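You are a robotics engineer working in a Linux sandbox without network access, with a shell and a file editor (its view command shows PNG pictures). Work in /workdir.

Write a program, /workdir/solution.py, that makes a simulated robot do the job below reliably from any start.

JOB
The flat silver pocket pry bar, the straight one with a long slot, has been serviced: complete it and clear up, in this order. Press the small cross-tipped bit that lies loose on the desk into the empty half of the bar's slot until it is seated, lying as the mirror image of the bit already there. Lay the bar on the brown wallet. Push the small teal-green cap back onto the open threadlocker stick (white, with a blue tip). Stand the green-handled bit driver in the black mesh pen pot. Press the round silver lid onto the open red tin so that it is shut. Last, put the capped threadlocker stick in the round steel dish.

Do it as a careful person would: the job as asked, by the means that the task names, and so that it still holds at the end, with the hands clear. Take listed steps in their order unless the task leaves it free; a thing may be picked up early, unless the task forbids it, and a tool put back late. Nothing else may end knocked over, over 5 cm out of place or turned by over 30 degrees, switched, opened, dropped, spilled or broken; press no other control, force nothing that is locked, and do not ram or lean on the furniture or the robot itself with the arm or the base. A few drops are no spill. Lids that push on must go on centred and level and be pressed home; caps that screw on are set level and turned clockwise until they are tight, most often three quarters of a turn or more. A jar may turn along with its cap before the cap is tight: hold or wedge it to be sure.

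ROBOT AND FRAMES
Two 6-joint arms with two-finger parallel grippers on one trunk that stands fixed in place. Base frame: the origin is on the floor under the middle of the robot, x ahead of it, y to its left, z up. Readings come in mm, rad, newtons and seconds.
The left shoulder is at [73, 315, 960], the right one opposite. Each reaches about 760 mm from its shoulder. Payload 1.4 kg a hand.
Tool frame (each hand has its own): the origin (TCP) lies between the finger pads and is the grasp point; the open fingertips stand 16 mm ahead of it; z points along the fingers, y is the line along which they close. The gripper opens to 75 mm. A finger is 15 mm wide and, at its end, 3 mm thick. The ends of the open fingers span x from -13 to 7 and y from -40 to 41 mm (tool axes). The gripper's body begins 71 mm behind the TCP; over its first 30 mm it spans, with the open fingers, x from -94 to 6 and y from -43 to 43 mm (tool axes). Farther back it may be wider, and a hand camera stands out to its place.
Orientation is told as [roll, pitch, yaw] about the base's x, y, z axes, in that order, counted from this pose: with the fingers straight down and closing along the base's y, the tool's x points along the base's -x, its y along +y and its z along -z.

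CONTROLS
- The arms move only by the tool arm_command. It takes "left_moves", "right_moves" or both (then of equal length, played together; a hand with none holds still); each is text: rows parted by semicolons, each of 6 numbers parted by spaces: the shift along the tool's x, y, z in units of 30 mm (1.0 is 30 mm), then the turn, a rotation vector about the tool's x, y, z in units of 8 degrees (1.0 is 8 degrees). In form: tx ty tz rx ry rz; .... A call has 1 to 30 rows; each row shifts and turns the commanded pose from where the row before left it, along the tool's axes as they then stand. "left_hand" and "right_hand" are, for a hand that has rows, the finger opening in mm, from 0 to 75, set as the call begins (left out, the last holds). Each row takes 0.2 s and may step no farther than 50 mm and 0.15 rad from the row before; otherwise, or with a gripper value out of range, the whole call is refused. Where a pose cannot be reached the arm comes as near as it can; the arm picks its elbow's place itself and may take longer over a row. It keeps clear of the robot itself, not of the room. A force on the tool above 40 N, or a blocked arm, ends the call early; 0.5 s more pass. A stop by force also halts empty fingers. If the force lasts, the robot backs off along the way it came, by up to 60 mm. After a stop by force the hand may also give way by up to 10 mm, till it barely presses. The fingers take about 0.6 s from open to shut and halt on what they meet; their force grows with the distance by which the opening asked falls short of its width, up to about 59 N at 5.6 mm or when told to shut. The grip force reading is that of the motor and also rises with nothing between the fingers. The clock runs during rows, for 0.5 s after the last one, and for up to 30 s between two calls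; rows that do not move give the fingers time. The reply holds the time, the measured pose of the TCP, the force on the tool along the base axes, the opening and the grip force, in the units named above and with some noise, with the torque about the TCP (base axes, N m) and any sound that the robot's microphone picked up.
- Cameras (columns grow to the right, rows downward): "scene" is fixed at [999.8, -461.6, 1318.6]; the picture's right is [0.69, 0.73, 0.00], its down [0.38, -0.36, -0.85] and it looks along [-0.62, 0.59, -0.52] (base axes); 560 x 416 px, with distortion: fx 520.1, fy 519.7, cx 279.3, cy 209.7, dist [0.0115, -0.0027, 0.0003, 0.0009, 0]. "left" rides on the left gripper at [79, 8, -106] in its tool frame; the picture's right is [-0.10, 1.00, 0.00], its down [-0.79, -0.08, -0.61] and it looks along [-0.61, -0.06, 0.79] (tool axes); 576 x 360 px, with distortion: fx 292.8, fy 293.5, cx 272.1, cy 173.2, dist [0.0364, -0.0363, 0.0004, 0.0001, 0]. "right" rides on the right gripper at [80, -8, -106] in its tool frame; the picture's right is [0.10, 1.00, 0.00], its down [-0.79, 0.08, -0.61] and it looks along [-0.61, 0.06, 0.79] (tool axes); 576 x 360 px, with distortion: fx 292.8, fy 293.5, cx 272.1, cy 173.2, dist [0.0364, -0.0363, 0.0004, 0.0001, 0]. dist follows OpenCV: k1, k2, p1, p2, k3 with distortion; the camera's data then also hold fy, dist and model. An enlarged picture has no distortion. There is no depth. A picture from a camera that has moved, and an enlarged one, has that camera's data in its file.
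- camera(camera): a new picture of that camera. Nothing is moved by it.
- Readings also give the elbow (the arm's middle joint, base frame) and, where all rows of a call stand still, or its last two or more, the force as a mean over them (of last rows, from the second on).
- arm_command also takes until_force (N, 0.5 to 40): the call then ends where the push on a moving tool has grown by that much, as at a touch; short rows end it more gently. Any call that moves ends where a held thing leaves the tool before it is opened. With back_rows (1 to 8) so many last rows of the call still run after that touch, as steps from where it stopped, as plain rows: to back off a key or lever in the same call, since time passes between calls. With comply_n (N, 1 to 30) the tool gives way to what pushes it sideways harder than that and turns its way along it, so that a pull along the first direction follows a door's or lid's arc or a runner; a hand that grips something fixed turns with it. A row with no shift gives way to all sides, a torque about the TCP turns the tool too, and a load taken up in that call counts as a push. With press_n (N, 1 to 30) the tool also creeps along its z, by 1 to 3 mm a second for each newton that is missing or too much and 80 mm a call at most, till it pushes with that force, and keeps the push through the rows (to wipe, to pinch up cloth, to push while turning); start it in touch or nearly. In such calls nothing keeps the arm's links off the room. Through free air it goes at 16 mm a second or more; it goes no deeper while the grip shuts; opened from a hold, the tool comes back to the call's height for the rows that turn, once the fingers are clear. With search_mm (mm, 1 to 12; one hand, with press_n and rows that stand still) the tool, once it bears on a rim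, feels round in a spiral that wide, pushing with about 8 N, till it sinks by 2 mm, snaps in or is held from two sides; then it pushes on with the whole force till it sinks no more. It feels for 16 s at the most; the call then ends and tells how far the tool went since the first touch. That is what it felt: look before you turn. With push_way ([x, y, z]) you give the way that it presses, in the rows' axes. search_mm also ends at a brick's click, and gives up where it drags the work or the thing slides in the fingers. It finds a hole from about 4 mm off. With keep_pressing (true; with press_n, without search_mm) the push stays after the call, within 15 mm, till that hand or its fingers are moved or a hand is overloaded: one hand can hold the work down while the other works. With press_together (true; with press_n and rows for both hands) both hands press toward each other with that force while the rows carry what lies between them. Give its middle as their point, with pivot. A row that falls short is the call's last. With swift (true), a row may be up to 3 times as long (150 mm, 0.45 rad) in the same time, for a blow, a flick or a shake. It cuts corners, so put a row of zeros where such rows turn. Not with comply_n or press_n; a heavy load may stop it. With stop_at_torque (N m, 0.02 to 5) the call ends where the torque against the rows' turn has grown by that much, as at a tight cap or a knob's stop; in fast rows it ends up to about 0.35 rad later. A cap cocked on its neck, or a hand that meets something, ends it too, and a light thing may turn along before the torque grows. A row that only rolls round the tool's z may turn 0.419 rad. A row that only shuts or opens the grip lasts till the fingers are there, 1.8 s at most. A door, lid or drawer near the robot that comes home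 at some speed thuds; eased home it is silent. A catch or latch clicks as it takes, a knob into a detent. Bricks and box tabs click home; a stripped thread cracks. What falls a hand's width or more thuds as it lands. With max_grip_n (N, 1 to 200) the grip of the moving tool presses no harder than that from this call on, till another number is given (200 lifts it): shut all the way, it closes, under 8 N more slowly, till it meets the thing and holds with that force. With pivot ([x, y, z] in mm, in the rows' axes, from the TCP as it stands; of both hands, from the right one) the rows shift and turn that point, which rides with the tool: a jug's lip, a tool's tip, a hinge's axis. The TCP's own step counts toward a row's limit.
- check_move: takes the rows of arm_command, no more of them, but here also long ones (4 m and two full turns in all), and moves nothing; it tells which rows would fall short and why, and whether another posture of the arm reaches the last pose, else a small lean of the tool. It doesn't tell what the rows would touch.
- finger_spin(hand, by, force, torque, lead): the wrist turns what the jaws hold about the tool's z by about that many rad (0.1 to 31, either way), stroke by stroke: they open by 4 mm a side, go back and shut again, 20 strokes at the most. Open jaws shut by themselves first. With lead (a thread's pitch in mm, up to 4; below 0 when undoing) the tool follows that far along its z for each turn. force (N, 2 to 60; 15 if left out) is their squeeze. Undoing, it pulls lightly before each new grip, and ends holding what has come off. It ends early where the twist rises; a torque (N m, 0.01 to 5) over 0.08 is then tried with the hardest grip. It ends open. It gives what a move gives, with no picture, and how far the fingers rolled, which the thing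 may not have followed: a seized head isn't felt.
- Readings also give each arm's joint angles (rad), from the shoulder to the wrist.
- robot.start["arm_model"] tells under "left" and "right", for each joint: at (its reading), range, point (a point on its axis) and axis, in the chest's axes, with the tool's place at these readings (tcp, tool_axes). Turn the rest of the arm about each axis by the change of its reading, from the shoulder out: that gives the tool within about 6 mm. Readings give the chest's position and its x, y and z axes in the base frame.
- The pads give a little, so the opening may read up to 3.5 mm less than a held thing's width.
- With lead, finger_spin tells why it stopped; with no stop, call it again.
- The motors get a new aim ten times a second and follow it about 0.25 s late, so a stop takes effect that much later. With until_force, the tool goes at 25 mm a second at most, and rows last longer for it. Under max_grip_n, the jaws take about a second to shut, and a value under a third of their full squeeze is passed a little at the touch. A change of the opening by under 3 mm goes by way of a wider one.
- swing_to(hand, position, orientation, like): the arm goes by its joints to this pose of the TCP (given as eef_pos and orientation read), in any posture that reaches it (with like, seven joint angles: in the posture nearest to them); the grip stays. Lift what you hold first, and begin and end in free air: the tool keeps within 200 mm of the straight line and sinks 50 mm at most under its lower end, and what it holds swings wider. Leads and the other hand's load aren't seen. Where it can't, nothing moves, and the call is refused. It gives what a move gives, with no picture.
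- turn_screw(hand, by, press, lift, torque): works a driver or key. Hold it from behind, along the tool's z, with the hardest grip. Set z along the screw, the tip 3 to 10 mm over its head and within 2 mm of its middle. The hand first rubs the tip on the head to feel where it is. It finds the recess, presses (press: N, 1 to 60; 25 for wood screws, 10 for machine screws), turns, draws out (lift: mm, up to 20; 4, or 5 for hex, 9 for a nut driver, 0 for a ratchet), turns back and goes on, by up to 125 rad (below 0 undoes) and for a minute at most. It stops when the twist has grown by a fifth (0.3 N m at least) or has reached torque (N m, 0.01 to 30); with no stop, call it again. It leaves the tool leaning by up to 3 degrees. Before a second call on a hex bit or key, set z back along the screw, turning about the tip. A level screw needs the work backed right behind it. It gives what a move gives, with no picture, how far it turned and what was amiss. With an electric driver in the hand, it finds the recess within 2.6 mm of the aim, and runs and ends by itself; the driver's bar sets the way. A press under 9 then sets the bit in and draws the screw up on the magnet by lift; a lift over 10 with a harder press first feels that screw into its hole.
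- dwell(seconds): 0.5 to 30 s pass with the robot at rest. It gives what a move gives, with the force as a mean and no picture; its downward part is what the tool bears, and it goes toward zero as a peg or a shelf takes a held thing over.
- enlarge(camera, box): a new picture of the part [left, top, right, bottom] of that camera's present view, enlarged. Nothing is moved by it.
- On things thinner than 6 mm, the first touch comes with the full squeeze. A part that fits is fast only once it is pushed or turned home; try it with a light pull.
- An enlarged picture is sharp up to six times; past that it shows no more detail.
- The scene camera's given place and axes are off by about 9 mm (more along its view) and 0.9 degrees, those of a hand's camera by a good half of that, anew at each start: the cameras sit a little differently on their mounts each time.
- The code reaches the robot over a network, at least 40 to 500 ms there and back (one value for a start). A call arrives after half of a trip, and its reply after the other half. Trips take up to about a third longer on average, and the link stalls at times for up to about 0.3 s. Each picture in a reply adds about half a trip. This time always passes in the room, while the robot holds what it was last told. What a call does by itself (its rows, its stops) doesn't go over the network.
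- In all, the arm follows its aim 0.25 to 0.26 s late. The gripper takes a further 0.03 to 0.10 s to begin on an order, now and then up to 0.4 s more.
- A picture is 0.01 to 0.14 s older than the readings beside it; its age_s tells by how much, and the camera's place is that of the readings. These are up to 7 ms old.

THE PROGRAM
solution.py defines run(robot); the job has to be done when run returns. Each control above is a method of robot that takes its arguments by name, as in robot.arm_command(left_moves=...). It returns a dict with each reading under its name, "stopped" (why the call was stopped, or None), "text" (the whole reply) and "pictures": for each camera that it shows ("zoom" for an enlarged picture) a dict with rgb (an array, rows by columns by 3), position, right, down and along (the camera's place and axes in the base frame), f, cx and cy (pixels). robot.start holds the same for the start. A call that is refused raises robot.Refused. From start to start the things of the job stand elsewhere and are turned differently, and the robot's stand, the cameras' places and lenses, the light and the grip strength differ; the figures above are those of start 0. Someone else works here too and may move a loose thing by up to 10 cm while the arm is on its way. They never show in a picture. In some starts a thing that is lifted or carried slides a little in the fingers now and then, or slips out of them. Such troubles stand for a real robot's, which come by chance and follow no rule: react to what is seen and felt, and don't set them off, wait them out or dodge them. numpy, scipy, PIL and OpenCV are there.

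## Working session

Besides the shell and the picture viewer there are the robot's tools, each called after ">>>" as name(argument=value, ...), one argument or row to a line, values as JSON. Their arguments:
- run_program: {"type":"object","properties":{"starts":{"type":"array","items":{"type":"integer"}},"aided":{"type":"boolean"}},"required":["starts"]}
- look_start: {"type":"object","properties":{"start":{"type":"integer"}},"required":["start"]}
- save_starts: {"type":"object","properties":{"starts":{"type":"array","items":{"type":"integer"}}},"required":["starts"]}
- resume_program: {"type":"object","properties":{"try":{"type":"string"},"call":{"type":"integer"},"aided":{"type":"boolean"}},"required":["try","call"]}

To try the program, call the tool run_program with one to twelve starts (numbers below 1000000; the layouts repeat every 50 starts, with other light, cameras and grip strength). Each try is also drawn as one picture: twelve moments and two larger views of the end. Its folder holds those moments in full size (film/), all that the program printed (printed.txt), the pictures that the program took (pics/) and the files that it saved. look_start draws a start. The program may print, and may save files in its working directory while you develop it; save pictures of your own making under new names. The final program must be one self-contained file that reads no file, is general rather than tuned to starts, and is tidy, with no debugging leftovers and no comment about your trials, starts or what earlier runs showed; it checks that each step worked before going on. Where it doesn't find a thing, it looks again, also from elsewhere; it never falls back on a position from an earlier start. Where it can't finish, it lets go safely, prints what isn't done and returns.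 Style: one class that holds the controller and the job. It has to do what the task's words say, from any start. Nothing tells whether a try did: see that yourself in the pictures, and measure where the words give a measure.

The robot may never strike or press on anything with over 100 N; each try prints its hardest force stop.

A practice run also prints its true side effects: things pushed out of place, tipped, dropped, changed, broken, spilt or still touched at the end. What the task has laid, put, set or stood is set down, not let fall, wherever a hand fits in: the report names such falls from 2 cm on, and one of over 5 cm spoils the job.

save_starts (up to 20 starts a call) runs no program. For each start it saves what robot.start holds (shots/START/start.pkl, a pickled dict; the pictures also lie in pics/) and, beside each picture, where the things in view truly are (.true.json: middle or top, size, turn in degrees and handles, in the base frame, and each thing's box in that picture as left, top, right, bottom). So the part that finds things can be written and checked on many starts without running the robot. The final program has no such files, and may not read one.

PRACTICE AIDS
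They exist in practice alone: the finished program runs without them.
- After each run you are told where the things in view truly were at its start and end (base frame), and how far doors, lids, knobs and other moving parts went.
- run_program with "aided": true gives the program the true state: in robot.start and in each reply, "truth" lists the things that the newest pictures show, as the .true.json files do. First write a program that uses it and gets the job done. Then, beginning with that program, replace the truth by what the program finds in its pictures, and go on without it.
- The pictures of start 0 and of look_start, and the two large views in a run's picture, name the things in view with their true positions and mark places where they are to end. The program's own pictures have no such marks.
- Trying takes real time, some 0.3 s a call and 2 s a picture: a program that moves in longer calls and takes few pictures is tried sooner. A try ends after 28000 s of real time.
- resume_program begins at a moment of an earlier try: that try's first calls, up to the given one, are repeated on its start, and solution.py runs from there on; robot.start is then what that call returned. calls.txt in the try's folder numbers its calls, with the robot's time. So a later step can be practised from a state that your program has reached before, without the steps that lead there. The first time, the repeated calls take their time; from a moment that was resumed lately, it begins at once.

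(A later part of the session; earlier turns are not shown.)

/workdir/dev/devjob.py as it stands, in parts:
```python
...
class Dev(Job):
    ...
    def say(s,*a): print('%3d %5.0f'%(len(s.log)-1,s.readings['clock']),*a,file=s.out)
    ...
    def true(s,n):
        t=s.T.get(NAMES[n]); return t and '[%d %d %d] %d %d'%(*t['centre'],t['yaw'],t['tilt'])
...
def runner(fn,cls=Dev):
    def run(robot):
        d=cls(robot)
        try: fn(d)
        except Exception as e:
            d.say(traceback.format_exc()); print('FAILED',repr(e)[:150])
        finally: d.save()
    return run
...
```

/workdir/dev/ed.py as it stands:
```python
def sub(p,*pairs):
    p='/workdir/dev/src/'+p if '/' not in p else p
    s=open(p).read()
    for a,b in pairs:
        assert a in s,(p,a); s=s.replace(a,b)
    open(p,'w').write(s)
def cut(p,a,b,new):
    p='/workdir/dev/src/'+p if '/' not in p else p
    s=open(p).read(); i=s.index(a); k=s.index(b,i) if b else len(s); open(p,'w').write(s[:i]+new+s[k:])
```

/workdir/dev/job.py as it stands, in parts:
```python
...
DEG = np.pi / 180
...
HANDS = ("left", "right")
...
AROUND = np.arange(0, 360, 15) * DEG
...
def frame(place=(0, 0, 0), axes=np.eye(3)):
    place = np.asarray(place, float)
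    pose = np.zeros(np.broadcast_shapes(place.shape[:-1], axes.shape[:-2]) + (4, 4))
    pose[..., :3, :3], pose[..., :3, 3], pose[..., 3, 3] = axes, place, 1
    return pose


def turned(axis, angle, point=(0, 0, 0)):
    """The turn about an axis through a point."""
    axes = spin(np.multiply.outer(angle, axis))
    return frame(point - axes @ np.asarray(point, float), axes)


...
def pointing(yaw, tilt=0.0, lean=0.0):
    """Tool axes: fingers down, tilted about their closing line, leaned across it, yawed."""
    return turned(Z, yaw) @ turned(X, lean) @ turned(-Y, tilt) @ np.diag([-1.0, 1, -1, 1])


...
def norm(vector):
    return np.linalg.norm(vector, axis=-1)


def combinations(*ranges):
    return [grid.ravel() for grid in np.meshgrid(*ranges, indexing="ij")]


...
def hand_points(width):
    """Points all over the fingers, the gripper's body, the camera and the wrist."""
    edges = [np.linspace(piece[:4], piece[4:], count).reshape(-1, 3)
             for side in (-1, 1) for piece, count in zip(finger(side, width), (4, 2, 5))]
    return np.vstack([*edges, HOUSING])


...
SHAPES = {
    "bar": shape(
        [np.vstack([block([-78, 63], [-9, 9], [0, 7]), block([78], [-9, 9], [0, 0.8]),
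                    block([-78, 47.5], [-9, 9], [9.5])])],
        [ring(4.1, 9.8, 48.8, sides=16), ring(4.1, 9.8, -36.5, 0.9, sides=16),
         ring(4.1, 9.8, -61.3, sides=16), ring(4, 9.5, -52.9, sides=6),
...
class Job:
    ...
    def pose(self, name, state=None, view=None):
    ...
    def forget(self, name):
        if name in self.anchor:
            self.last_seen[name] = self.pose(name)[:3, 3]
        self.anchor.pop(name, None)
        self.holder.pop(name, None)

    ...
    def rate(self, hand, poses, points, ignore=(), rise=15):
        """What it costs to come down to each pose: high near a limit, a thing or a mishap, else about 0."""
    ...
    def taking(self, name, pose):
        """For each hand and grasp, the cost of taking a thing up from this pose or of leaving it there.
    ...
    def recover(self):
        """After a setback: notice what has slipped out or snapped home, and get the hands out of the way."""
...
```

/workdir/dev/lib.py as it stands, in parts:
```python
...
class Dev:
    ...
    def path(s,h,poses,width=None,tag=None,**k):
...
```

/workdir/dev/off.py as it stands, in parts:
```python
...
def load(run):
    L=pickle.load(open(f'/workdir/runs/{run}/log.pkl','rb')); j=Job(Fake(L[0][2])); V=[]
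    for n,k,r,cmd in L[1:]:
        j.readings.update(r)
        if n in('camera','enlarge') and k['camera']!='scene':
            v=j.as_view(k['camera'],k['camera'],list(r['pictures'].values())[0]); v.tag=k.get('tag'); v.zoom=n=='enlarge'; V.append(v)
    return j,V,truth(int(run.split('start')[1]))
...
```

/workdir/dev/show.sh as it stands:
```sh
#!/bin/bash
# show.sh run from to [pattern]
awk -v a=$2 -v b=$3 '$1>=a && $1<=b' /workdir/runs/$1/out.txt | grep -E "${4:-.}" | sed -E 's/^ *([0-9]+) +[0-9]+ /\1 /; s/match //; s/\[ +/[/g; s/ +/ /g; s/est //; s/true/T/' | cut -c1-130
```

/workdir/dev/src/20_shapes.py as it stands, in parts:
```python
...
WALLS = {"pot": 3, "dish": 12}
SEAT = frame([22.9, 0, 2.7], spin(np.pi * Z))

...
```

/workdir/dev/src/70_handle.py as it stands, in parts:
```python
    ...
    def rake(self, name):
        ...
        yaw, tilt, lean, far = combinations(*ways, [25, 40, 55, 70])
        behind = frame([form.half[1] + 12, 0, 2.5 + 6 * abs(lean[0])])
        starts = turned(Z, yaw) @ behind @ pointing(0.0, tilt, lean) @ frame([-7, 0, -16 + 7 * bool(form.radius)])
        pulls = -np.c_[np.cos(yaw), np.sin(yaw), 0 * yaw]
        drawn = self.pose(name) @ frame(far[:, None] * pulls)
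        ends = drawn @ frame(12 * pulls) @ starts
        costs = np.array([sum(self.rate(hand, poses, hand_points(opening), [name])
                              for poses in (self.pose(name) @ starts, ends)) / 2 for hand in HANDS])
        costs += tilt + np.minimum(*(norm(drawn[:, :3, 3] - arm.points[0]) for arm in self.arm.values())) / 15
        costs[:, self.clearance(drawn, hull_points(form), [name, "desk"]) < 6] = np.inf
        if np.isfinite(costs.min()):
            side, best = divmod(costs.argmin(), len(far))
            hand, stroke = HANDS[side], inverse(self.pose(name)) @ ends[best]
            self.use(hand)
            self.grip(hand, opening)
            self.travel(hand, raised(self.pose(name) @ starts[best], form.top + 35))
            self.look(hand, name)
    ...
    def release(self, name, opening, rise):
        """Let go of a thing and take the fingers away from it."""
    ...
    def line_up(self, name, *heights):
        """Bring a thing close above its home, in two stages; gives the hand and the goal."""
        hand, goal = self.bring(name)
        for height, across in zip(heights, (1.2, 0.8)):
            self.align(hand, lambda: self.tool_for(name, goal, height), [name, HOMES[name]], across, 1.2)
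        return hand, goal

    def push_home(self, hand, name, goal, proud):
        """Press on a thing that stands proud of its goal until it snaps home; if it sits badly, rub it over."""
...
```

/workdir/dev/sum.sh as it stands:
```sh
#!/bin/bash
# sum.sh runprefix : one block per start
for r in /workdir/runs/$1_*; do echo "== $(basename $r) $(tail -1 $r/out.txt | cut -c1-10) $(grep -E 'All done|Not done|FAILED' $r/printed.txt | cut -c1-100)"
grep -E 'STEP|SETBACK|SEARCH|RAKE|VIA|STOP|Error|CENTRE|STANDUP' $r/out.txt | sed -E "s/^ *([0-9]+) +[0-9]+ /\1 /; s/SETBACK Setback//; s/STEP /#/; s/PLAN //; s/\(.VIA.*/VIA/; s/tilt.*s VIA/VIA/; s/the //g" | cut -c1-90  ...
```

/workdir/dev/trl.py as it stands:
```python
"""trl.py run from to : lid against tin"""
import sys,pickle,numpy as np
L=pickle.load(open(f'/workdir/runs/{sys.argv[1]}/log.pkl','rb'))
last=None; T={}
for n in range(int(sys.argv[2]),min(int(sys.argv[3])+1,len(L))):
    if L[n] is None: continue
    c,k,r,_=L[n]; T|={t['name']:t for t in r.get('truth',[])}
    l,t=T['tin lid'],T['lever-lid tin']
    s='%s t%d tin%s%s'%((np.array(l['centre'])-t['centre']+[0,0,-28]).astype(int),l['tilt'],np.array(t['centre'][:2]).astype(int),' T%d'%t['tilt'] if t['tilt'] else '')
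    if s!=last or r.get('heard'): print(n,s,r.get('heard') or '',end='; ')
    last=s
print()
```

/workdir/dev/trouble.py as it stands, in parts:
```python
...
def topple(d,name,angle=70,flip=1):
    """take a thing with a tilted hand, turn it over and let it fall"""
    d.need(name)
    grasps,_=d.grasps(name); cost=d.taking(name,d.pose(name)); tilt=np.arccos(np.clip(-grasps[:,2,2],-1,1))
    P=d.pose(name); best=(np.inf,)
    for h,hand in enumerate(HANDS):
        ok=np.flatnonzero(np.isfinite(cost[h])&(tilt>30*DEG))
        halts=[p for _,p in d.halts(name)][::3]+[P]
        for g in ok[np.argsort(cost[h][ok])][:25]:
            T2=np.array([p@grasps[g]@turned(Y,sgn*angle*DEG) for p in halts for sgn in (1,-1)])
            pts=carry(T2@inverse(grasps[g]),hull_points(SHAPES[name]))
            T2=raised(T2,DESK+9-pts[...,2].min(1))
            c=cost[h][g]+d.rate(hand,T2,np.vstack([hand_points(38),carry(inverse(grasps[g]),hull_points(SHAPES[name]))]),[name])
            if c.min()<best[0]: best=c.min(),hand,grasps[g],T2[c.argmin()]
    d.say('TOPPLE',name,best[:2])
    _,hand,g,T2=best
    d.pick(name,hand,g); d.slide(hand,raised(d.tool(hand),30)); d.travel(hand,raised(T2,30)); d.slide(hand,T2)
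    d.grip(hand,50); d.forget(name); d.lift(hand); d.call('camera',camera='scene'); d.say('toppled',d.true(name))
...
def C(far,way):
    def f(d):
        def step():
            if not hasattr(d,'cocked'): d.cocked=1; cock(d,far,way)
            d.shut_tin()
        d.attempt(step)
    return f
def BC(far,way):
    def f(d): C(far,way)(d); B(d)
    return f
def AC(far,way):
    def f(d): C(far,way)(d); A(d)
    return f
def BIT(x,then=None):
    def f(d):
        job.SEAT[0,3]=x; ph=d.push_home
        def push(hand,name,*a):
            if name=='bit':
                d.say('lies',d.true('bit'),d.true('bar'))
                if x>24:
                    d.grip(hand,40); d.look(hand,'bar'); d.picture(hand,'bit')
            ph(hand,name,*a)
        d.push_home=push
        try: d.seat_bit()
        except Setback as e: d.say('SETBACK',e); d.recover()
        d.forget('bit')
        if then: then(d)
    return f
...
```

```bash
cd /workdir; for k in 0 3 5 23 19 25; do r=runs/031_start$k; a=$(grep -m1 'RELEASE bit' $r/out.txt | awk '{print $1}'); echo "== $k $(grep 'PLAN bit' $r/out.txt | tail -1 | cut -c20-34) $(grep -m1 'RELEASE bit' $r/out.txt | cut -c22-) $(grep -c SETBACK $r/out.txt)"; python - $r $a <<'E'
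import sys,pickle,numpy as np
L=pickle.load(open(sys.argv[1]+'/log.pkl','rb')); last=None
for n in range(int(sys.argv[2]),len(L)):
    T={t['name']:t for t in L[n][2].get('truth',[])}
    if 'cross bit' not in T or 'pocket pry bar' not in T: continue
    B=T['pocket pry bar']; b=T['cross bit']; y=np.radians(B['yaw']); d=np.array(b['centre'][:2])-B['centre'][:2]
    s='x%.0f z%d t%d h%d'%(d@[np.cos(y),np.sin(y)],b['centre'][2]-760,b['tilt'],np.diff(b['foot_top_z'])[0])
    if s!=last or L[n][2].get('heard'): print(n,s,L[n][2].get('heard') or '',end='; ')
    last=s
print()
E
done | cut -c1-700; dev/sum.sh 031 | tail -8 | cut -c1-700
```

```text
== 0 left tilt 15 [-  [20.8  0.2 11.5] 0
69 x23 z13 t4 h8 ; 71 x22 z10 t2 h7 ; 78 x22 z10 t1 h6 ; 83 x22 z8 t10 h11 ; 84 x22 z7 t10 h11 ; 85 x22 z7 t9 h11 ; 86 x22 z5 t2 h7 snap; 
== 3 left tilt 0 [-8  [19.6 -0.3 10.9] 0
74 x20 z13 t3 h8 ; 75 x20 z13 t4 h8 ; 76 x21 z10 t4 h7 ; 81 x21 z9 t2 h7 ; 82 x20 z7 t7 h10 ; 83 x20 z7 t6 h9 ; 84 x20 z5 t2 h7 snap; 
== 5 left tilt 0 [-8  [18.  -0.4 11.8] 2
63 x18 z14 t4 h7 ; 65 x17 z4 t10 h10 ; 75 x16 z5 t2 h8 ; 76 x16 z5 t3 h8 ; 78 x16 z5 t2 h8 ; 79 x16 z5 t2 h7 ; 80 x16 z5 t3 h7 ; 82 x16 z4 t3 h7 ; 83 x14 z4 t3 h8 ; 84 x14 z5 t3 h8 ; 85 x14 z4 t8 h10 ; 95 x14 z4 t7 h10 ; 97 x18 z5 t1 h7 ; 98 x19 z5 t2 h7 ; 102 x19 z5 t3 h8 ; 104 x19 z5 t4 h8 ; 108 x19 z5 t5 h8 ; 110 x18 z5 t4 h8 ; 111 x18 z4 t10 h11 ; 124 x16 z5 t2 h8 ; 125 x16 z5 t3 h8 ; 126 x16 z5 t2 h8 ; 127 x18 z5 t2 h8 ; 128 x18 z5 t3 h8 ; 129 x19 z5 t3 h8 ; 132 x19 z5 t2 h8 ; 134 x19 z5 t2 h7 ; 138 x19 z5 t2 h8 ; 139 x19 z4 t11 h11 ; 152 x19 z4 t10 h11 ; 155 x19 z4 t11 h11 ; 159 x21 z4 t11 h11 ; 160 x20 z4 t11 h11 ; 163 x20 z4 t10 h11 ; 164 x20 z4 t10 h10 ; 165 x19 z4 t10 h10 ; 167 x18
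== 23 left tilt 10 [-  [21.   0.1 11.9] 0
59 x21 z15 t2 h7 ; 61 x21 z10 t1 h6 ; 67 x21 z9 t8 h9 ; 68 x21 z8 t11 h11 ; 69 x21 z8 t10 h11 ; 71 x21 z7 t8 h10 ; 72 x20 z5 t0 h6 snap; 73 x20 z5 t1 h7 ; 
== 19 left tilt 0 [-8  [25.1  0.1 11. ] 2
60 x25 z14 t9 h7 ; 62 x26 z11 t17 h11 ; 70 x26 z12 t21 h9 ; 71 x26 z11 t22 h10 ; 72 x26 z12 t20 h9 ; 73 x26 z12 t21 h9 ; 74 x26 z11 t22 h10 ; 75 x26 z11 t23 h10 ; 78 x26 z12 t23 h10 ; 79 x25 z11 t24 h12 ; 87 x26 z11 t24 h11 ; 89 x25 z11 t22 h11 ; 90 x25 z11 t23 h10 ; 93 x25 z11 t24 h10 ; 95 x25 z11 t23 h11 ; 96 x25 z11 t25 h12 ; 109 x25 z11 t26 h11 ; 111 x25 z11 t25 h11 ; 113 x25 z11 t24 h11 ; 115 x25 z11 t24 h10 ; 118 x25 z11 t22 h10 ; 119 x25 z11 t18 h12 ; 127 x25 z11 t18 h11 ; 129 x25 z11 t18 h12 ; 131 x25 z10 t22 h12 ; 132 x25 z10 t23 h12 ; 133 x25 z10 t23 h13 ; 134 x25 z9 t24 h14 ; 135 x25 z6 t32 h19 ; 136 x25 z6 t30 h19 ; 138 x24 z6 t30 h19 ; 139 x25 z7 t29 h19 ; 140 x24 z7 t29 h19 ; 
== 25 left tilt 10 [-  [25.3  0.3 11.4] 0
64 x24 z15 t1 h7 ; 66 x23 z11 t11 h10 ; 67 x23 z11 t12 h10 ; 77 x23 z10 t13 h11 ; 79 x23 z10 t14 h12 ; 80 x23 z10 t15 h12 ; 81 x23 z10 t16 h12 ; 82 x23 z10 t18 h13 ; 83 x23 z9 t19 h13 ; 84 x23 z9 t22 h14 ; 85 x23 z9 t19 h14 ; 110 x23 z9 t20 h14 ; 111 x23 z9 t22 h14 ; 112 x23 z9 t23 h14 ; 113 x22 z5 t59 h10 snap; 114 x22 z5 t61 h10 ; 
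== 031_start25  FAILED ValueError('not enough values to unpack (expected 4, got 1)')
ValueError: not enough values to unpack (expected 4, got 1);
== 031_start3  FAILED AttributeError("Can't get local object 'BIT.<locals>.f.<locals>.push'")
86 #step;    s.say('STEP',step.__name__); s.checkpoint(step.__name__); r=super().attempt(step); s.s;AttributeError: Can't get local object 'BIT.<locals>.f.<locals>.push';
== 031_start34 406   703  All done.
35 #seat_bit;73 #lay_bar;98 #cap_stick;98 RAKE cap [686 -21 772] -45 0;118 stick right VIA;146 ('no hand can take cap where it belongs');147 SEARCH cap ;154 SEARCH stick ;160 RAKE cap [686 -45 772] -40 0;174 ('no hand can take cap where it belongs');176 SEARCH cap ;184 SEARCH stick ;190 RAKE cap [686 -19 772] -36 0;206 ('no hand can take cap where it belongs');208 SEARCH cap ;214 SEARCH stick ;220 RAKE cap [680 -41 772] -37 0;295 #stand_driver;324 #shut_tin;382 #put_stick;
== 031_start5  FAILED AttributeError("Can't get local object 'BIT.<locals>.f.<locals>.push'")
168 SETBACK bit did not snap home;168 ('bit did not snap home');170 #step;    s.say('STEP',step.__name__); s.checkpoint(step.__name__); r=super().attempt(step); s.s;AttributeError: Can't get local object 'BIT.<locals>.f.<locals>.push';
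```

```bash
cd /workdir; dev/show.sh 031_start34 98 295 'RAKE|raked|PLAN|SETB|settle|TAKE|RELE|SOUND|F \[' | cut -c1-110 | head -90
```

```text
98 RAKE cap [686 -21 772] -45 0
104 settle 3 from [0.9 1. -55.3] to [2.4 -0.8 1. ] b [-0.1 -0.3 -0. ]
107 settle 2 from [3.3 -0.7 0.3] to [0.8 -0.2 -1.5] b [-0. -0. -0.]
115 settle 7 from [1.4 0. -16.1] to [2.1 -0.4 -1.4] b [0.1 -0.3 -0. ]
118 raked [686 -45 772] -40 0
118 PLAN stick right tilt 35 [-3. -2. 49.] 14.9s ('VIA', array([580., -46.]), -1)
124 settle 1 from [13.2 6.1 -33. ] to [0.5 0.2 -1.9] b [0. -0.5 0.3]
126 settle 1 from [1.1 1.6 -1.9] to [0.1 0.1 -0.3] b [0. -0.5 0.3]
130 settle 3 from [0.2 0.1 -41.5] to [0.8 0.8 0.8] b [-0. -0.4 0.2]
132 settle 1 from [1.6 0.5 0.4] to [0.2 -0. -1.5] b [-0. 0. 0.1]
134 TAKE stick width 19.0 [27.3 -0.4 43.4]
139 settle 2 from [2.1 4.1 -22.2] to [0.9 0.6 1.4] b [-0.2 -0.2 0. ]
140 [-1.3 -0.6 -0. ] F [2.8, 0.6, 1.1]
141 [1.4 0.7 -1.4] F [5.5, 1.2, 0.4]
142 [3. 1.4 -1.4] F [4.4, 2.7, 1.3]
142 RELEASE stick 
146 SETBACK Setback('no hand can take the cap where it belongs')
160 RAKE cap [686 -45 772] -40 0
165 settle 1 from [-1.1 2.1 -52. ] to [1.7 -0.5 -1.5] b [-0.1 -0.1 -0.2]
168 settle 2 from [2.5 -0.7 -1.3] to [0.9 0.3 -1.4] b [-0.1 -0.2 -0. ]
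171 settle 2 from [0.8 0.6 -16.6] to [1.6 0.5 -0.1] b [-0.1 -0.3 0. ]
174 raked [686 -19 772] -36 0
174 SETBACK Setback('no hand can take the cap where it belongs')
190 RAKE cap [686 -19 772] -36 0
195 settle 2 from [-2.2 -0.2 -55.6] to [1.5 -0.8 -0.9] b [0.2 -0.7 0.5]
203 settle 7 from [1.7 -0.7 -15.4] to [3. -1.1 0.5] b [0.8 -0.3 0.3]
206 raked [680 -41 772] -37 0
206 SETBACK Setback('no hand can take the cap where it belongs')
220 RAKE cap [680 -41 772] -37 0
225 settle 2 from [-2.6 -0.1 -53.9] to [1. -1. 1.9] b [0.3 -0.8 0.6]
229 settle 3 from [1. -1. -13.5] to [1.1 -1. -0.5] b [0.3 -1.1 0.6]
232 raked [668 -77 772] -50 0
232 PLAN cap right tilt 48 [-4. -3. 20.] 5.9s 
242 settle 5 from [13.5 4.2 -35.9] to [0.2 -0.2 -1.1] b [0.3 -0.2 0.2]
244 settle 1 from [0.7 -0.7 -24.7] to [-0.7 -0.9 -0.4] b [0.3 -0.2 0.2]
246 TAKE cap width 19.7 [12.7 0.5 14.8]
258 settle 7 from [-4.9 -4.7 -14.2] to [-1.5 -0.6 -1.5] b [0.2 0.1 -0.1]
265 settle 4 from [-0.3 -1.7 -2. ] to [-0.2 0.1 0.3] b [0.2 0. -0.2]
273 settle 5 from [-0.4 1.2 0.4] to [0.8 0.6 -0.4] b [0.2 -0.1 0. ]
282 settle 6 from [1.4 -0.7 -0.8] to [-1. -0.1 0.2] b [0.2 0.2 -0.5]
283 settle 1 from [-1. -0.1 -6.3] to [0.3 -0.7 -0.8] b [0.2 0. -0.3]
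287 [-0.1 0.2 1.5] F [0.4, 1.3, 1.3]
288 [2.7 0.2 1.3] F [3.1, 3.0, 1.3]
289 [-0.7 -0.8 -0.3] F [-0.1, -0.6, 4.4]
290 [-1.2 -0.4 -0.9] F [-1.0, -1.1, 8.7]
291 SOUND snap
291 [-1.1 -1.5 -3. ] F [-1.8, -1.6, 11.4]
292 [1.1 -1.4 -0.6] F [-4.6, -2.9, -0.7]
292 RELEASE cap [1.1 -1.3 55. ]
295 PLAN driver right tilt 10 [-48. 0. 19.] 1.0s 
```

View /workdir/runs/031_start34/film.png

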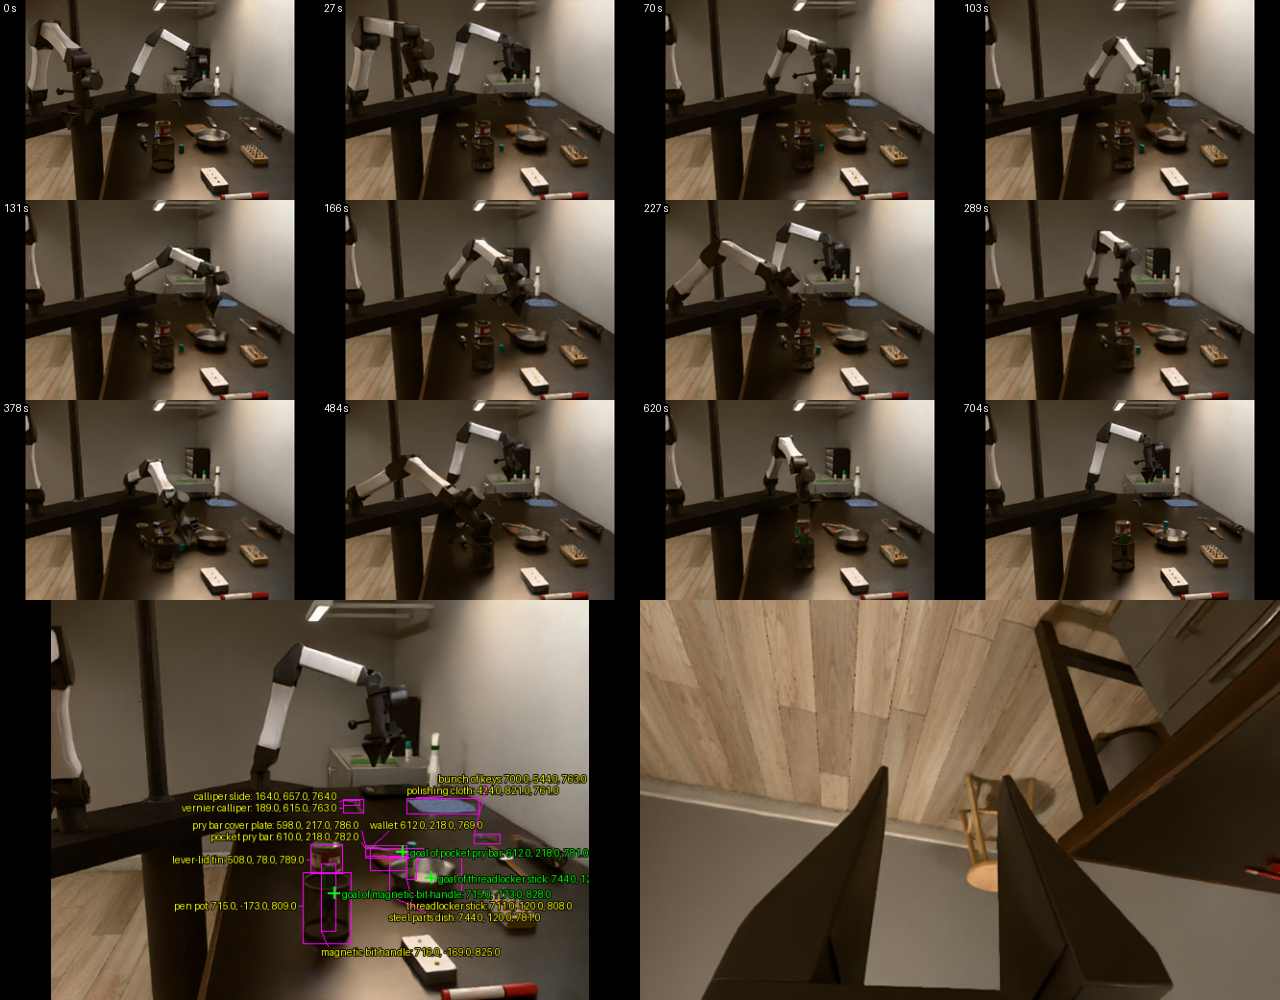

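```bash
cd /workdir; cat dev/t9.py | head -30; cat > /tmp/a.py <<'E'
import sys,os; os.chdir('/tmp/w'); sys.path.insert(0,'/workdir/dev')
from devjob import *
d=Job.__new__(Job); d.__dict__.update(pickle.load(open('/workdir/runs/031_start34/ck_cap_stick.pkl','rb')))
self=d; name='cap'
print(d.pose('cap')[:3,3], d.taking('cap',d.pose('cap')).min(1))
form=SHAPES[name]; opening=0
yaw, tilt, lean, far = combinations(AROUND,[0],np.array([-62,-52,52,62])*DEG, [25, 40, 55, 70])
behind = frame([form.half[1] + 12, 0, 2.5 + 6 * abs(lean[0])])
for nm,way in (('lean',pointing(0.0,tilt,lean)),):
  starts = turned(Z, yaw) @ behind @ way @ frame([-7, 0, -16 + 7])
  pulls = -np.c_[np.cos(yaw), np.sin(yaw), 0 * yaw]
  drawn = self.pose(name) @ frame(far[:, None] * pulls)
  ends = drawn @ frame(12 * pulls) @ starts
  for hand in HANDS:
    a,b=(self.rate(hand, poses, hand_points(opening), [name]) for poses in (self.pose(name) @ starts, ends))
    for i in np.flatnonzero(np.isfinite(a+b)):
        print(hand,'%.0f %.0f far%d'%(yaw[i]/DEG,lean[i]/DEG,far[i]),'%.1f %.1f'%(a[i],b[i]),drawn[i,:2,3].round(),'%.0f'%min(norm(drawn[i,:3,3]-arm.points[0]) for arm in self.arm.values()),d.taking(name,drawn[i]).min().round(1))
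E
python /tmp/a.py
```

```text
from off import *
import glob
def restore(run,tag):
    j=Job.__new__(Job); j.__dict__.update(pickle.load(open(f'/workdir/runs/{run}/ck_{tag}.pkl','rb'))); j.__dict__.setdefault('mishaps',[]); return j
if __name__=='__main__':
  for f in sorted(glob.glob('/workdir/runs/029_*')):
    j=restore(f.split('/')[-1],'cap_stick'); print(f[-7:],[j.trim(h,j.state[j.part[h]]).round() for h in HANDS])
  j=restore('029_start34','cap_stick')
  for h in HANDS:
    for d in (0,10,20,30,40):
        P=j.pose('cap').copy(); u=P[:3,3]-j.arm[h].points[0]; u[2]=0; P[:3,3]-=d*u/norm(u)
        print(h,d,j.taking('cap',P).min(1))
[682.95 -24.17 760.  ] [inf inf]
left 75 -62 far25 3.7 3.7 [676. -48.] 684 inf
left 75 -62 far40 3.7 3.7 [672. -63.] 675 24.4
left 75 -62 far55 3.7 3.2 [668. -77.] 667 6.0
left 75 -52 far25 5.2 1.0 [676. -48.] 684 inf
left 75 -52 far40 5.2 1.1 [672. -63.] 675 24.4
left 75 -52 far55 5.2 1.5 [668. -77.] 667 6.0
left 90 -52 far25 1.4 1.3 [683. -49.] 690 inf
left 90 -52 far40 1.4 3.2 [682. -64.] 684 inf
right 120 -62 far25 3.1 3.1 [695. -46.] 702 inf
right 120 -52 far25 1.4 4.3 [695. -46.] 702 inf
right 120 -52 far55 1.4 4.5 [710. -72.] 706 inf
```

```bash
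cd /workdir; python - <<'E'
import sys; sys.path.insert(0,'dev')
from ed import *
sub('70_handle.py',("for arm in self.arm.values())) / 15","for arm in self.arm.values())) / 5"))
sub('20_shapes.py',("SEAT = frame([22.9, 0, 2.7]","SEAT = frame([21.8, 0, 2.7]"))
cut('/workdir/dev/trouble.py','def BIT(',None,'''def BIT(x,then=None):
    def f(d):
        job.SEAT[0,3]=x; hand,goal=d.line_up('bit',13,8.8); d.release('bit',12,20); goal=frame([21.8-x,0,0])@goal; job.SEAT[0,3]=21.8
        d.say('lies',d.true('bit'),d.true('bar'))
        try: d.push_home(hand,'bit',goal,4.5)
        except Setback as e: d.say('SETBACK',e); d.recover()
        d.forget('bit')
        if then: then(d)
    return f
SCEN={0:BIT(25.3,AC(5,0)),3:BIT(25.3,BC(5,2)),5:BIT(18.3,AC(8,4)),19:BIT(25.3,C(10,1)),23:BIT(18.3,A),25:BIT(25.6,A)}
run=runner(fn)
''')
sub('/workdir/dev/trouble.py',("ok=np.flatnonzero(np.isfinite(cost[h])&(tilt>30*DEG))","ok=np.flatnonzero(np.isfinite(cost[h])&(tilt>10*DEG))"))
E
python dev/build.py; cat > /tmp/a.py <<'E'
import sys,os; os.chdir('/tmp/w'); sys.path.insert(0,'/workdir/dev')
from trouble import *
for r,tag in (('030_start0','step'),('030_start3','step'),('030_start5','step'),('030_start23','step')):
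  d=Dev.__new__(Dev); d.__dict__.update(pickle.load(open(f'/workdir/runs/{r}/ck_{tag}.pkl','rb'))); d.out=sys.stdout; d.log=[0]
  def stop(*a): raise KeyError
  d.pick=stop
  for n in ('cap','stick'):
    try: topple(d,n)
    except KeyError: pass
    except ValueError: print('none')
E
python /tmp/a.py
```

```text
  0    62 TOPPLE cap (np.float64(2.694119342930794), 'left')
  0    62 TOPPLE stick (np.float64(1.9633673452608362), 'left')
  0    72 TOPPLE cap (np.float64(2.8112550786633976), 'left')
  0    72 TOPPLE stick (np.float64(2.539289346129406), 'right')
  0    64 TOPPLE cap (np.float64(2.0187116879654443), 'right')
  0    64 TOPPLE stick (np.float64(2.2318084550087396), 'left')
  0    72 TOPPLE cap (np.float64(2.6606098028801237), 'left')
  0    72 TOPPLE stick (np.float64(1.5866698160787225), 'left')
```

>>> run_program(
  starts=[0,3,5,19,23,25],
  aided=true,
)

```text
start 0: the program ran to its end; ended at 2045 s after 1211 calls; force stops 0; side effects: lever tin was pushed out of place; picture: runs/032_start0/film.png
truly, at the start (base frame, mm): pocket pry bar middle [530.0, 460.0, 764.0], turned -47.0 degrees; wallet middle [559.0, 301.0, 769.0], turned 126.0 degrees; threadlocker stick middle [561.0, -23.0, 794.0], turned -52.0 degrees; magnetic bit handle middle [425.0, -75.0, 771.0], turned 25.0 degrees; pen pot middle [684.0, -133.0, 809.0], turned -46.0 degrees; lever-lid tin middle [384.0, 211.0, 789.0], turned -51.0 degrees; steel parts dish middle [691.0, 145.0, 781.0], turned 147.0 degrees; vernier calliper middle [124.0, 693.0, 763.0], turned -45.0 degrees; calliper slide middle [99.0, 734.0, 764.0], slid to -0.0 (shut 0.0, open 100.0); pry bar cover plate middle [522.0, 468.0, 768.0], turned -47.0 degrees; flat bit middle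 [523.0, 468.0, 766.0], turned -47.0 degrees; polishing cloth middle [353.0, 892.0, 761.0]; cross bit middle [459.0, 332.0, 763.0], turned -45.0 degrees; bunch of keys middle [629.0, 615.0, 763.0], turned -15.0 degrees; kitchen scale middle [109.0, 964.0, 769.0], turned -43.0 degrees; tin lid middle [276.0, 177.0, 764.0], turned -45.0 degrees
truly, at the end (base frame, mm): pocket pry bar middle [532.0, 456.0, 764.0], turned -49.0 degrees; wallet middle [559.0, 301.0, 769.0], turned 126.0 degrees; threadlocker stick middle [692.0, 143.0, 808.0], turned -136.0 degrees; magnetic bit handle middle [425.0, -75.0, 771.0], turned 25.0 degrees; pen pot middle [684.0, -133.0, 809.0], turned -46.0 degrees; lever-lid tin middle [246.0, 225.0, 789.0], turned -53.0 degrees; steel parts dish middle [691.0, 145.0, 781.0], turned 147.0 degrees; pry bar cover plate middle [524.0, 465.0, 768.0], turned -49.0 degrees; flat bit middle [525.0, 465.0, 766.0], turned -49.0 degrees; cross bit middle [547.0, 439.0, 765.0], turned -49.0 degrees; tin lid middle [249.0, 225.0, 818.0], turned 74.0 degrees; bunch of keys middle [629.0, 615.0, 763.0], turned -15.0 degrees; vernier calliper middle [124.0, 693.0, 763.0], turned -45.0 degrees; calliper slide middle [99.0, 734.0, 764.0], slid to -0.0 (shut 0.0, open 100.0); coin middle [686.0, 693.0, 761.0], turned -45.0 degrees; coin middle [707.0, 658.0, 761.0], turned -45.0 degrees
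truly, parts that move: calliper slide slides from 0 (shut) to 100 (open) mm: -0 at the start, -0 to -0 on the way, -0 at the end
the lid did not snap home
the lid did not snap home
the lid did not snap home
the lid did not snap home
the lid did not snap home
the lid did not snap home
the lid did not snap home
the lid did not snap home
the cap caught on the stick's tip

start 3: the program ran to its end; ended at 674 s after 362 calls; force stops 0; side effects: none; picture: runs/032_start3/film.png
truly, at the start (base frame, mm): pocket pry bar middle [482.0, 340.0, 764.0], turned -47.0 degrees; wallet middle [536.0, 168.0, 769.0], turned -133.0 degrees; threadlocker stick middle [562.0, -121.0, 794.0], turned -33.0 degrees; magnetic bit handle middle [466.0, -68.0, 771.0], turned -24.0 degrees; pen pot middle [718.0, -148.0, 809.0], turned -175.0 degrees; lever-lid tin middle [357.0, 12.0, 789.0], turned -128.0 degrees; steel parts dish middle [664.0, 42.0, 781.0], turned 165.0 degrees; pry bar cover plate middle [473.0, 349.0, 768.0], turned -47.0 degrees; flat bit middle [474.0, 348.0, 766.0], turned -47.0 degrees; socket-end screw middle [440.0, 385.0, 767.0], turned -47.0 degrees; cross bit middle [411.0, 213.0, 763.0], turned -45.0 degrees; tip-end screw middle [515.0, 304.0, 767.0], turned -47.0 degrees; tin lid middle [346.0, 177.0, 764.0], turned -45.0 degrees; threadlocker cap middle [573.0, -63.0, 772.0], turned -45.0 degrees
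truly, at the end (base frame, mm): pocket pry bar middle [482.0, 338.0, 764.0], turned -48.0 degrees; wallet middle [536.0, 168.0, 769.0], turned -133.0 degrees; threadlocker stick middle [592.0, -98.0, 794.0], turned -99.0 degrees; magnetic bit handle middle [478.0, 6.0, 771.0], turned -9.0 degrees; pen pot middle [718.0, -148.0, 809.0], turned -175.0 degrees; lever-lid tin middle [360.0, 8.0, 789.0], turned -126.0 degrees; steel parts dish middle [664.0, 42.0, 781.0], turned 165.0 degrees; pry bar cover plate middle [474.0, 347.0, 768.0], turned -48.0 degrees; flat bit middle [475.0, 346.0, 766.0], turned -48.0 degrees; cross bit middle [498.0, 320.0, 765.0], turned -48.0 degrees; vernier calliper middle [76.0, 574.0, 763.0], turned -45.0 degrees; calliper slide middle [51.0, 616.0, 764.0], slid to -0.0 (shut 0.0, open 100.0); polishing cloth middle [424.0, 892.0, 761.0]
truly, parts that move: calliper slide slides from 0 (shut) to 100 (open) mm: -0 at the start, -0 to -0 on the way, -0 at the end

start 5: the program ran to its end; ended at 920 s after 596 calls; force stops 0; side effects: none; picture: runs/032_start5/film.png
truly, at the start (base frame, mm): pocket pry bar middle [412.0, 341.0, 764.0], turned -47.0 degrees; wallet middle [491.0, 156.0, 769.0], turned 43.0 degrees; threadlocker stick middle [431.0, -137.0, 794.0], turned -91.0 degrees; magnetic bit handle middle [370.0, -69.0, 771.0], turned 139.0 degrees; pen pot middle [606.0, -231.0, 809.0], turned -53.0 degrees; lever-lid tin middle [309.0, 84.0, 789.0], turned 139.0 degrees; steel parts dish middle [591.0, 24.0, 781.0], turned 42.0 degrees; tip-end screw middle [445.0, 305.0, 767.0], turned -47.0 degrees; pry bar cover plate middle [403.0, 350.0, 768.0], turned -47.0 degrees; flat bit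 middle [404.0, 349.0, 766.0], turned -47.0 degrees; notch screw middle [387.0, 368.0, 767.0], turned -47.0 degrees; socket-end screw middle [370.0, 386.0, 767.0], turned -47.0 degrees; cross bit middle [341.0, 214.0, 763.0], turned -45.0 degrees; tin lid middle [276.0, 177.0, 764.0], turned -45.0 degrees; threadlocker cap middle [503.0, -62.0, 772.0], turned -45.0 degrees; wristwatch middle [743.0, 474.0, 765.0], turned -48.0 degrees
truly, at the end (base frame, mm): pocket pry bar middle [412.0, 341.0, 764.0], turned -47.0 degrees; wallet middle [491.0, 156.0, 769.0], turned 43.0 degrees; threadlocker stick middle [434.0, -136.0, 794.0], turned -91.0 degrees; magnetic bit handle middle [370.0, -69.0, 771.0], turned 139.0 degrees; pen pot middle [606.0, -231.0, 809.0], turned -53.0 degrees; lever-lid tin middle [319.0, 84.0, 789.0], turned 140.0 degrees; steel parts dish middle [591.0, 24.0, 781.0], turned 42.0 degrees; tin lid middle [319.0, 84.0, 817.0], turned -39.0 degrees; threadlocker cap middle [469.0, -64.0, 772.0], turned 14.0 degrees; cross bit middle [426.0, 326.0, 765.0], turned -47.0 degrees; flat bit middle [404.0, 349.0, 766.0], turned -47.0 degrees; pry bar cover plate middle [404.0, 350.0, 768.0], turned -47.0 degrees; socket-end screw middle [370.0, 386.0, 767.0], turned -47.0 degrees
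truly, parts that move: calliper slide slides from 0 (shut) to 100 (open) mm: -0 at the start, -0 to -0 on the way, -0 at the end
the lid did not snap home
the cap caught on the stick's tip
the cap caught on the stick's tip
the cap caught on the stick's tip
the cap caught on the stick's tip
the cap caught on the stick's tip
the cap caught on the stick's tip
the cap caught on the stick's tip
the cap caught on the stick's tip
FAILED Setback('the fallen capped stick is not where it was')

start 19: the program ran to its end; ended at 370 s after 258 calls; force stops 0; side effects: cross bit tipped; picture: runs/032_start19/film.png
truly, at the start (base frame, mm): pocket pry bar middle [475.0, 263.0, 764.0], turned -47.0 degrees; wallet middle [564.0, 122.0, 769.0], turned -123.0 degrees; threadlocker stick middle [466.0, -158.0, 794.0], turned 11.0 degrees; magnetic bit handle middle [396.0, -59.0, 771.0], turned -106.0 degrees; pen pot middle [646.0, -206.0, 809.0], turned 135.0 degrees; lever-lid tin middle [284.0, 24.0, 789.0], turned -60.0 degrees; steel parts dish middle [732.0, 23.0, 781.0], turned 171.0 degrees; socket-end screw middle [434.0, 308.0, 767.0], turned -47.0 degrees; notch screw middle [451.0, 290.0, 767.0], turned -47.0 degrees; pry bar cover plate middle [467.0, 272.0, 768.0], turned -47.0 degrees; flat bit middle [468.0, 271.0, 766.0], turned -47.0 degrees; tip-end screw middle [508.0, 227.0, 767.0], turned -47.0 degrees; cross bit middle [404.0, 136.0, 763.0], turned -45.0 degrees; tin lid middle [346.0, 106.0, 764.0], turned -45.0 degrees; threadlocker cap middle [567.0, -140.0, 772.0], turned -45.0 degrees; vernier calliper middle [70.0, 497.0, 763.0], turned -45.0 degrees
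truly, at the end (base frame, mm): pocket pry bar middle [475.0, 263.0, 764.0], turned -47.0 degrees; wallet middle [564.0, 122.0, 769.0], turned -123.0 degrees; threadlocker stick middle [466.0, -158.0, 794.0], turned 11.0 degrees; magnetic bit handle middle [396.0, -59.0, 771.0], turned -106.0 degrees; pen pot middle [646.0, -206.0, 809.0], turned 135.0 degrees; lever-lid tin middle [279.0, 19.0, 789.0], turned -59.0 degrees; steel parts dish middle [732.0, 23.0, 781.0], turned 171.0 degrees; pry bar cover plate middle [467.0, 272.0, 768.0], turned -47.0 degrees; flat bit middle [467.0, 271.0, 766.0], turned -47.0 degrees; cross bit middle [491.0, 245.0, 766.0], turned -47.0 degrees; vernier calliper middle [70.0, 497.0, 763.0], turned -45.0 degrees; calliper slide middle [45.0, 539.0, 764.0], slid to -0.0 (shut 0.0, open 100.0); kitchen scale middle [54.0, 769.0, 769.0], turned -43.0 degrees; threadlocker cap middle [567.0, -140.0, 772.0], turned -45.0 degrees
truly, parts that move: calliper slide slides from 0 (shut) to 100 (open) mm: -0 at the start, -0 to -0 on the way, -0 at the end

start 23: the program ran to its end; ended at 860 s after 490 calls; force stops 0; side effects: none; picture: runs/032_start23/film.png
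truly, at the start (base frame, mm): pocket pry bar middle [458.0, 387.0, 764.0], turned -47.0 degrees; wallet middle [465.0, 220.0, 769.0], turned -141.0 degrees; threadlocker stick middle [460.0, 49.0, 794.0], turned -153.0 degrees; magnetic bit handle middle [533.0, -103.0, 771.0], turned -135.0 degrees; pen pot middle [607.0, -154.0, 809.0], turned -107.0 degrees; lever-lid tin middle [356.0, 93.0, 789.0], turned -30.0 degrees; steel parts dish middle [668.0, 105.0, 781.0], turned 55.0 degrees; vernier calliper middle [53.0, 621.0, 763.0], turned -45.0 degrees; pry bar cover plate middle [450.0, 396.0, 768.0], turned -47.0 degrees; flat bit middle [451.0, 396.0, 766.0], turned -47.0 degrees; calliper slide middle [28.0, 663.0, 764.0], slid to -0.0 (shut 0.0, open 100.0); polishing cloth middle [318.0, 857.0, 761.0]; bunch of keys middle [594.0, 580.0, 763.0], turned -15.0 degrees; threadlocker cap middle [550.0, -16.0, 772.0], turned -45.0 degrees; cross bit middle [387.0, 260.0, 763.0], turned -45.0 degrees; kitchen scale middle [37.0, 893.0, 769.0], turned -43.0 degrees
truly, at the end (base frame, mm): 
truly, parts that move: calliper slide slides from 0 (shut) to 100 (open) mm: -0 at the start, -0 to -0 on the way, -0 at the end
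the cap caught on the stick's tip
the cap caught on the stick's tip
the cap caught on the stick's tip
the cap caught on the stick's tip
the cap caught on the stick's tip
the cap caught on the stick's tip
the cap caught on the stick's tip
the cap caught on the stick's tip
FAILED Setback('no hand can take the fallen capped stick where it belongs')

start 25: the program ran to its end; ended at 1676 s after 839 calls; force stops 0; side effects: none; picture: runs/032_start25/film.png
truly, at the start (base frame, mm): pocket pry bar middle [527.0, 385.0, 764.0], turned -47.0 degrees; wallet middle [541.0, 207.0, 769.0], turned 140.0 degrees; threadlocker stick middle [512.0, 11.0, 794.0], turned 135.0 degrees; magnetic bit handle middle [447.0, -73.0, 771.0], turned -123.0 degrees; pen pot middle [554.0, -121.0, 809.0], turned 9.0 degrees; lever-lid tin middle [386.0, 51.0, 789.0], turned 112.0 degrees; steel parts dish middle [735.0, 61.0, 781.0], turned 47.0 degrees; vernier calliper middle [121.0, 619.0, 763.0], turned -45.0 degrees; calliper slide middle [96.0, 661.0, 764.0], slid to -0.0 (shut 0.0, open 100.0); polishing cloth middle [353.0, 821.0, 761.0]; pry bar cover plate middle [519.0, 394.0, 768.0], turned -47.0 degrees; flat bit middle [519.0, 393.0, 766.0], turned -47.0 degrees; bunch of keys middle [629.0, 544.0, 763.0], turned -15.0 degrees; cross bit middle [456.0, 258.0, 763.0], turned -45.0 degrees; threadlocker cap middle [619.0, -18.0, 772.0], turned -45.0 degrees; kitchen scale middle [106.0, 891.0, 769.0], turned -43.0 degrees
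truly, at the end (base frame, mm): pocket pry bar middle [525.0, 384.0, 764.0], turned -48.0 degrees; wallet middle [541.0, 207.0, 769.0], turned 140.0 degrees; threadlocker stick middle [469.0, 50.0, 794.0], turned 168.0 degrees; magnetic bit handle middle [447.0, -73.0, 771.0], turned -123.0 degrees; pen pot middle [554.0, -121.0, 809.0], turned 9.0 degrees; lever-lid tin middle [386.0, 51.0, 789.0], turned 112.0 degrees; steel parts dish middle [735.0, 61.0, 781.0], turned 47.0 degrees; pry bar cover plate middle [517.0, 393.0, 768.0], turned -48.0 degrees; flat bit middle [518.0, 393.0, 766.0], turned -48.0 degrees; cross bit middle [541.0, 367.0, 765.0], turned -49.0 degrees; vernier calliper middle [121.0, 619.0, 763.0], turned -45.0 degrees; bunch of keys middle [629.0, 544.0, 763.0], turned -15.0 degrees; calliper slide middle [96.0, 661.0, 764.0], slid to -0.0 (shut 0.0, open 100.0); polishing cloth middle [353.0, 821.0, 761.0]; wristwatch middle [743.0, 403.0, 765.0], turned -48.0 degrees
truly, parts that move: calliper slide slides from 0 (shut) to 100 (open) mm: -0 at the start, -0 to -0 on the way, -0 at the end
no hand can take the fallen cap where it belongs
no hand can take the fallen cap where it belongs
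no hand can take the fallen cap where it belongs
no hand can take the fallen cap where it belongs
no hand can take the fallen cap where it belongs
the fallen cap cannot be taken further as it is held
the fallen cap cannot be taken further as it is held
no hand can take the fallen cap where it belongs
the fallen capped stick was not caught
the capped stick was not caught
the capped stick is not where it was
the capped stick is nowhere to be seen
the capped stick is nowhere to be seen
no hand can take the fallen capped stick where it belongs
the fallen capped stick is not where it was
the capped stick is nowhere to be seen
```

```bash
cd /workdir; for a in "0 130 260" "3 100 220" "5 130 330" "19 120 260"; do echo == $a; python dev/trl.py 032_start$a | cut -c1-800; done; grep -h -E 'COCKED|CENTRE' runs/032_start0/out.txt | head -12
```

```text
== 0 130 260
== 3 100 220
100 [-11 165 -53] t0 tin[357  12] ; 153 [-11 165 -53] t0 tin[357  12] snap; 169 [-12 165 -53] t0 tin[357  12] ; 170 [-14 166 -40] t0 tin[357  12] ; 172 [-3 -3 32] t0 tin[357  12] ; 173 [-4 -3 32] t0 tin[357  12] ; 175 [-4  4 13] t0 tin[357  12] ; 176 [-2  5 14] t0 tin[357  12] ; 179 [-3  5 14] t0 tin[357  12] ; 180 [-2  4 15] t0 tin[357  12] ; 183 [-4  4  5] t0 tin[357  12] ; 184 [-3  4  8] t0 tin[357  12] ; 187 [-3  4  7] t0 tin[357  12] ; 188 [-2  4  1] t6 tin[357  12] ; 202 [-2  2  1] t7 tin[357  11] ; 203 [-2  2  1] t5 tin[359   9] ; 218 [-2  2  0] t4 tin[359   9] ; 
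== 5 130 330
130 [-4 -5 17] t1 tin[309  84] ; 131 [-4 -7 18] t1 tin[309  84] ; 132 [-5 -3 17] t1 tin[309  84] ; 133 [-6 -6 16] t0 tin[309  84] ; 136 [-3 -5  7] t1 tin[309  84] ; 137 [-5 -7  7] t0 tin[309  84] ; 141 [-6 -6  8] t1 tin[309  84] ; 145 [-5 -5  1] t8 tin[309  84] ; 172 [-5 -5  1] t11 tin[309  84] ; 173 [-5 -5  1] t10 tin[309  84] ; 188 [-5 -6  1] t12 tin[309  84] ; 190 [-5 -6  1] t11 tin[309  84] ; 191 [-5 -6  1] t10 tin[309  84] ; 248 [-5 -5  1] t13 tin[309  84] ; 249 [-5 -6  1] t10 tin[309  84] ; 251 [-2 -2  1] t8 tin[311  86] ; 252 [-3 -2  1] t8 tin[312  86] ; 253 [-3 -2  1] t7 tin[312  86] ; 254 [-3 -2  1] t5 tin[313  86] ; 265 [-3 -1  0] t4 tin[313  86] ; 266 [-3 -2  0] t4 tin[313  86] ; 267 [-3 -1  0] t4 tin[313  86] ; 271 [-2 -1  0] t4 tin[313  86] ; 275 [-2 -2  0] t4 tin[313  87] ; 2
== 19 120 260
120 [ 62  82 -53] t0 tin[284  24] ; 158 [ 63  84 -53] t0 tin[284  24] ; 159 [ 61  81 -45] t1 tin[284  24] ; 161 [-4 -2 28] t1 tin[284  24] ; 164 [ 4  8 14] t0 tin[284  24] ; 165 [ 5  8 15] t0 tin[284  24] ; 168 [4 9 7] t0 tin[284  24] ; 169 [5 8 9] t0 tin[284  24] ; 173 [5 7 2] t7 tin[284  24] ; 186 [3 2 1] t4 tin[282  22] ; 187 [2 2 1] t4 tin[281  21] ; 199 [2 3 1] t4 tin[281  20] ; 200 [3 3 1] t4 tin[279  19] ; 210 [3 3 0] t4 tin[279  19] ; 211 [2 1 0] t4 tin[280  20] ; 212 [1 1 0] t4 tin[280  20] ; 221 [2 1 0] t4 tin[280  20] ; 222 [2 2 1] t4 tin[280  19] ; 234 [ 0 -1  1] t0 tin[280  20] ; 235 [-1  0  1] t0 tin[279  19] ; 250 [0 0 1] t0 tin[279  19] ; 252 [ 0 -1  1] t0 tin[279  19] ; 254 [0 0 0] t0 tin[279  19] snap; 
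175   254 COCKED [388 211 818] 76 7 [384 211 789] -51 0
179   257 CENTRE [ 5.1  -0.01 54.61]
214   311 CENTRE [ 1.34 -0.4  54.31]
251   368 CENTRE [ 3.44 -1.07 54.66]
266   393 CENTRE [ 3.51 -0.09 54.34]
283   422 CENTRE [ 2.12  0.2  54.47]
322   484 CENTRE [ 2.44  0.08 54.53]
336   507 CENTRE [ 1.75  0.46 54.49]
371   560 CENTRE [ 1.97  0.37 54.45]
387   589 CENTRE [ 3.32 -0.16 54.75]
401   614 CENTRE [ 3.3  -0.15 54.22]
415   638 CENTRE [ 3.14 -0.11 54.24]Traceback (most recent call last):
  File "/workdir/dev/trl.py", line 8, in <module>
    l,t=T['tin lid'],T['lever-lid tin']
        ~^^^^^^^^^^^
KeyError: 'tin lid'
```

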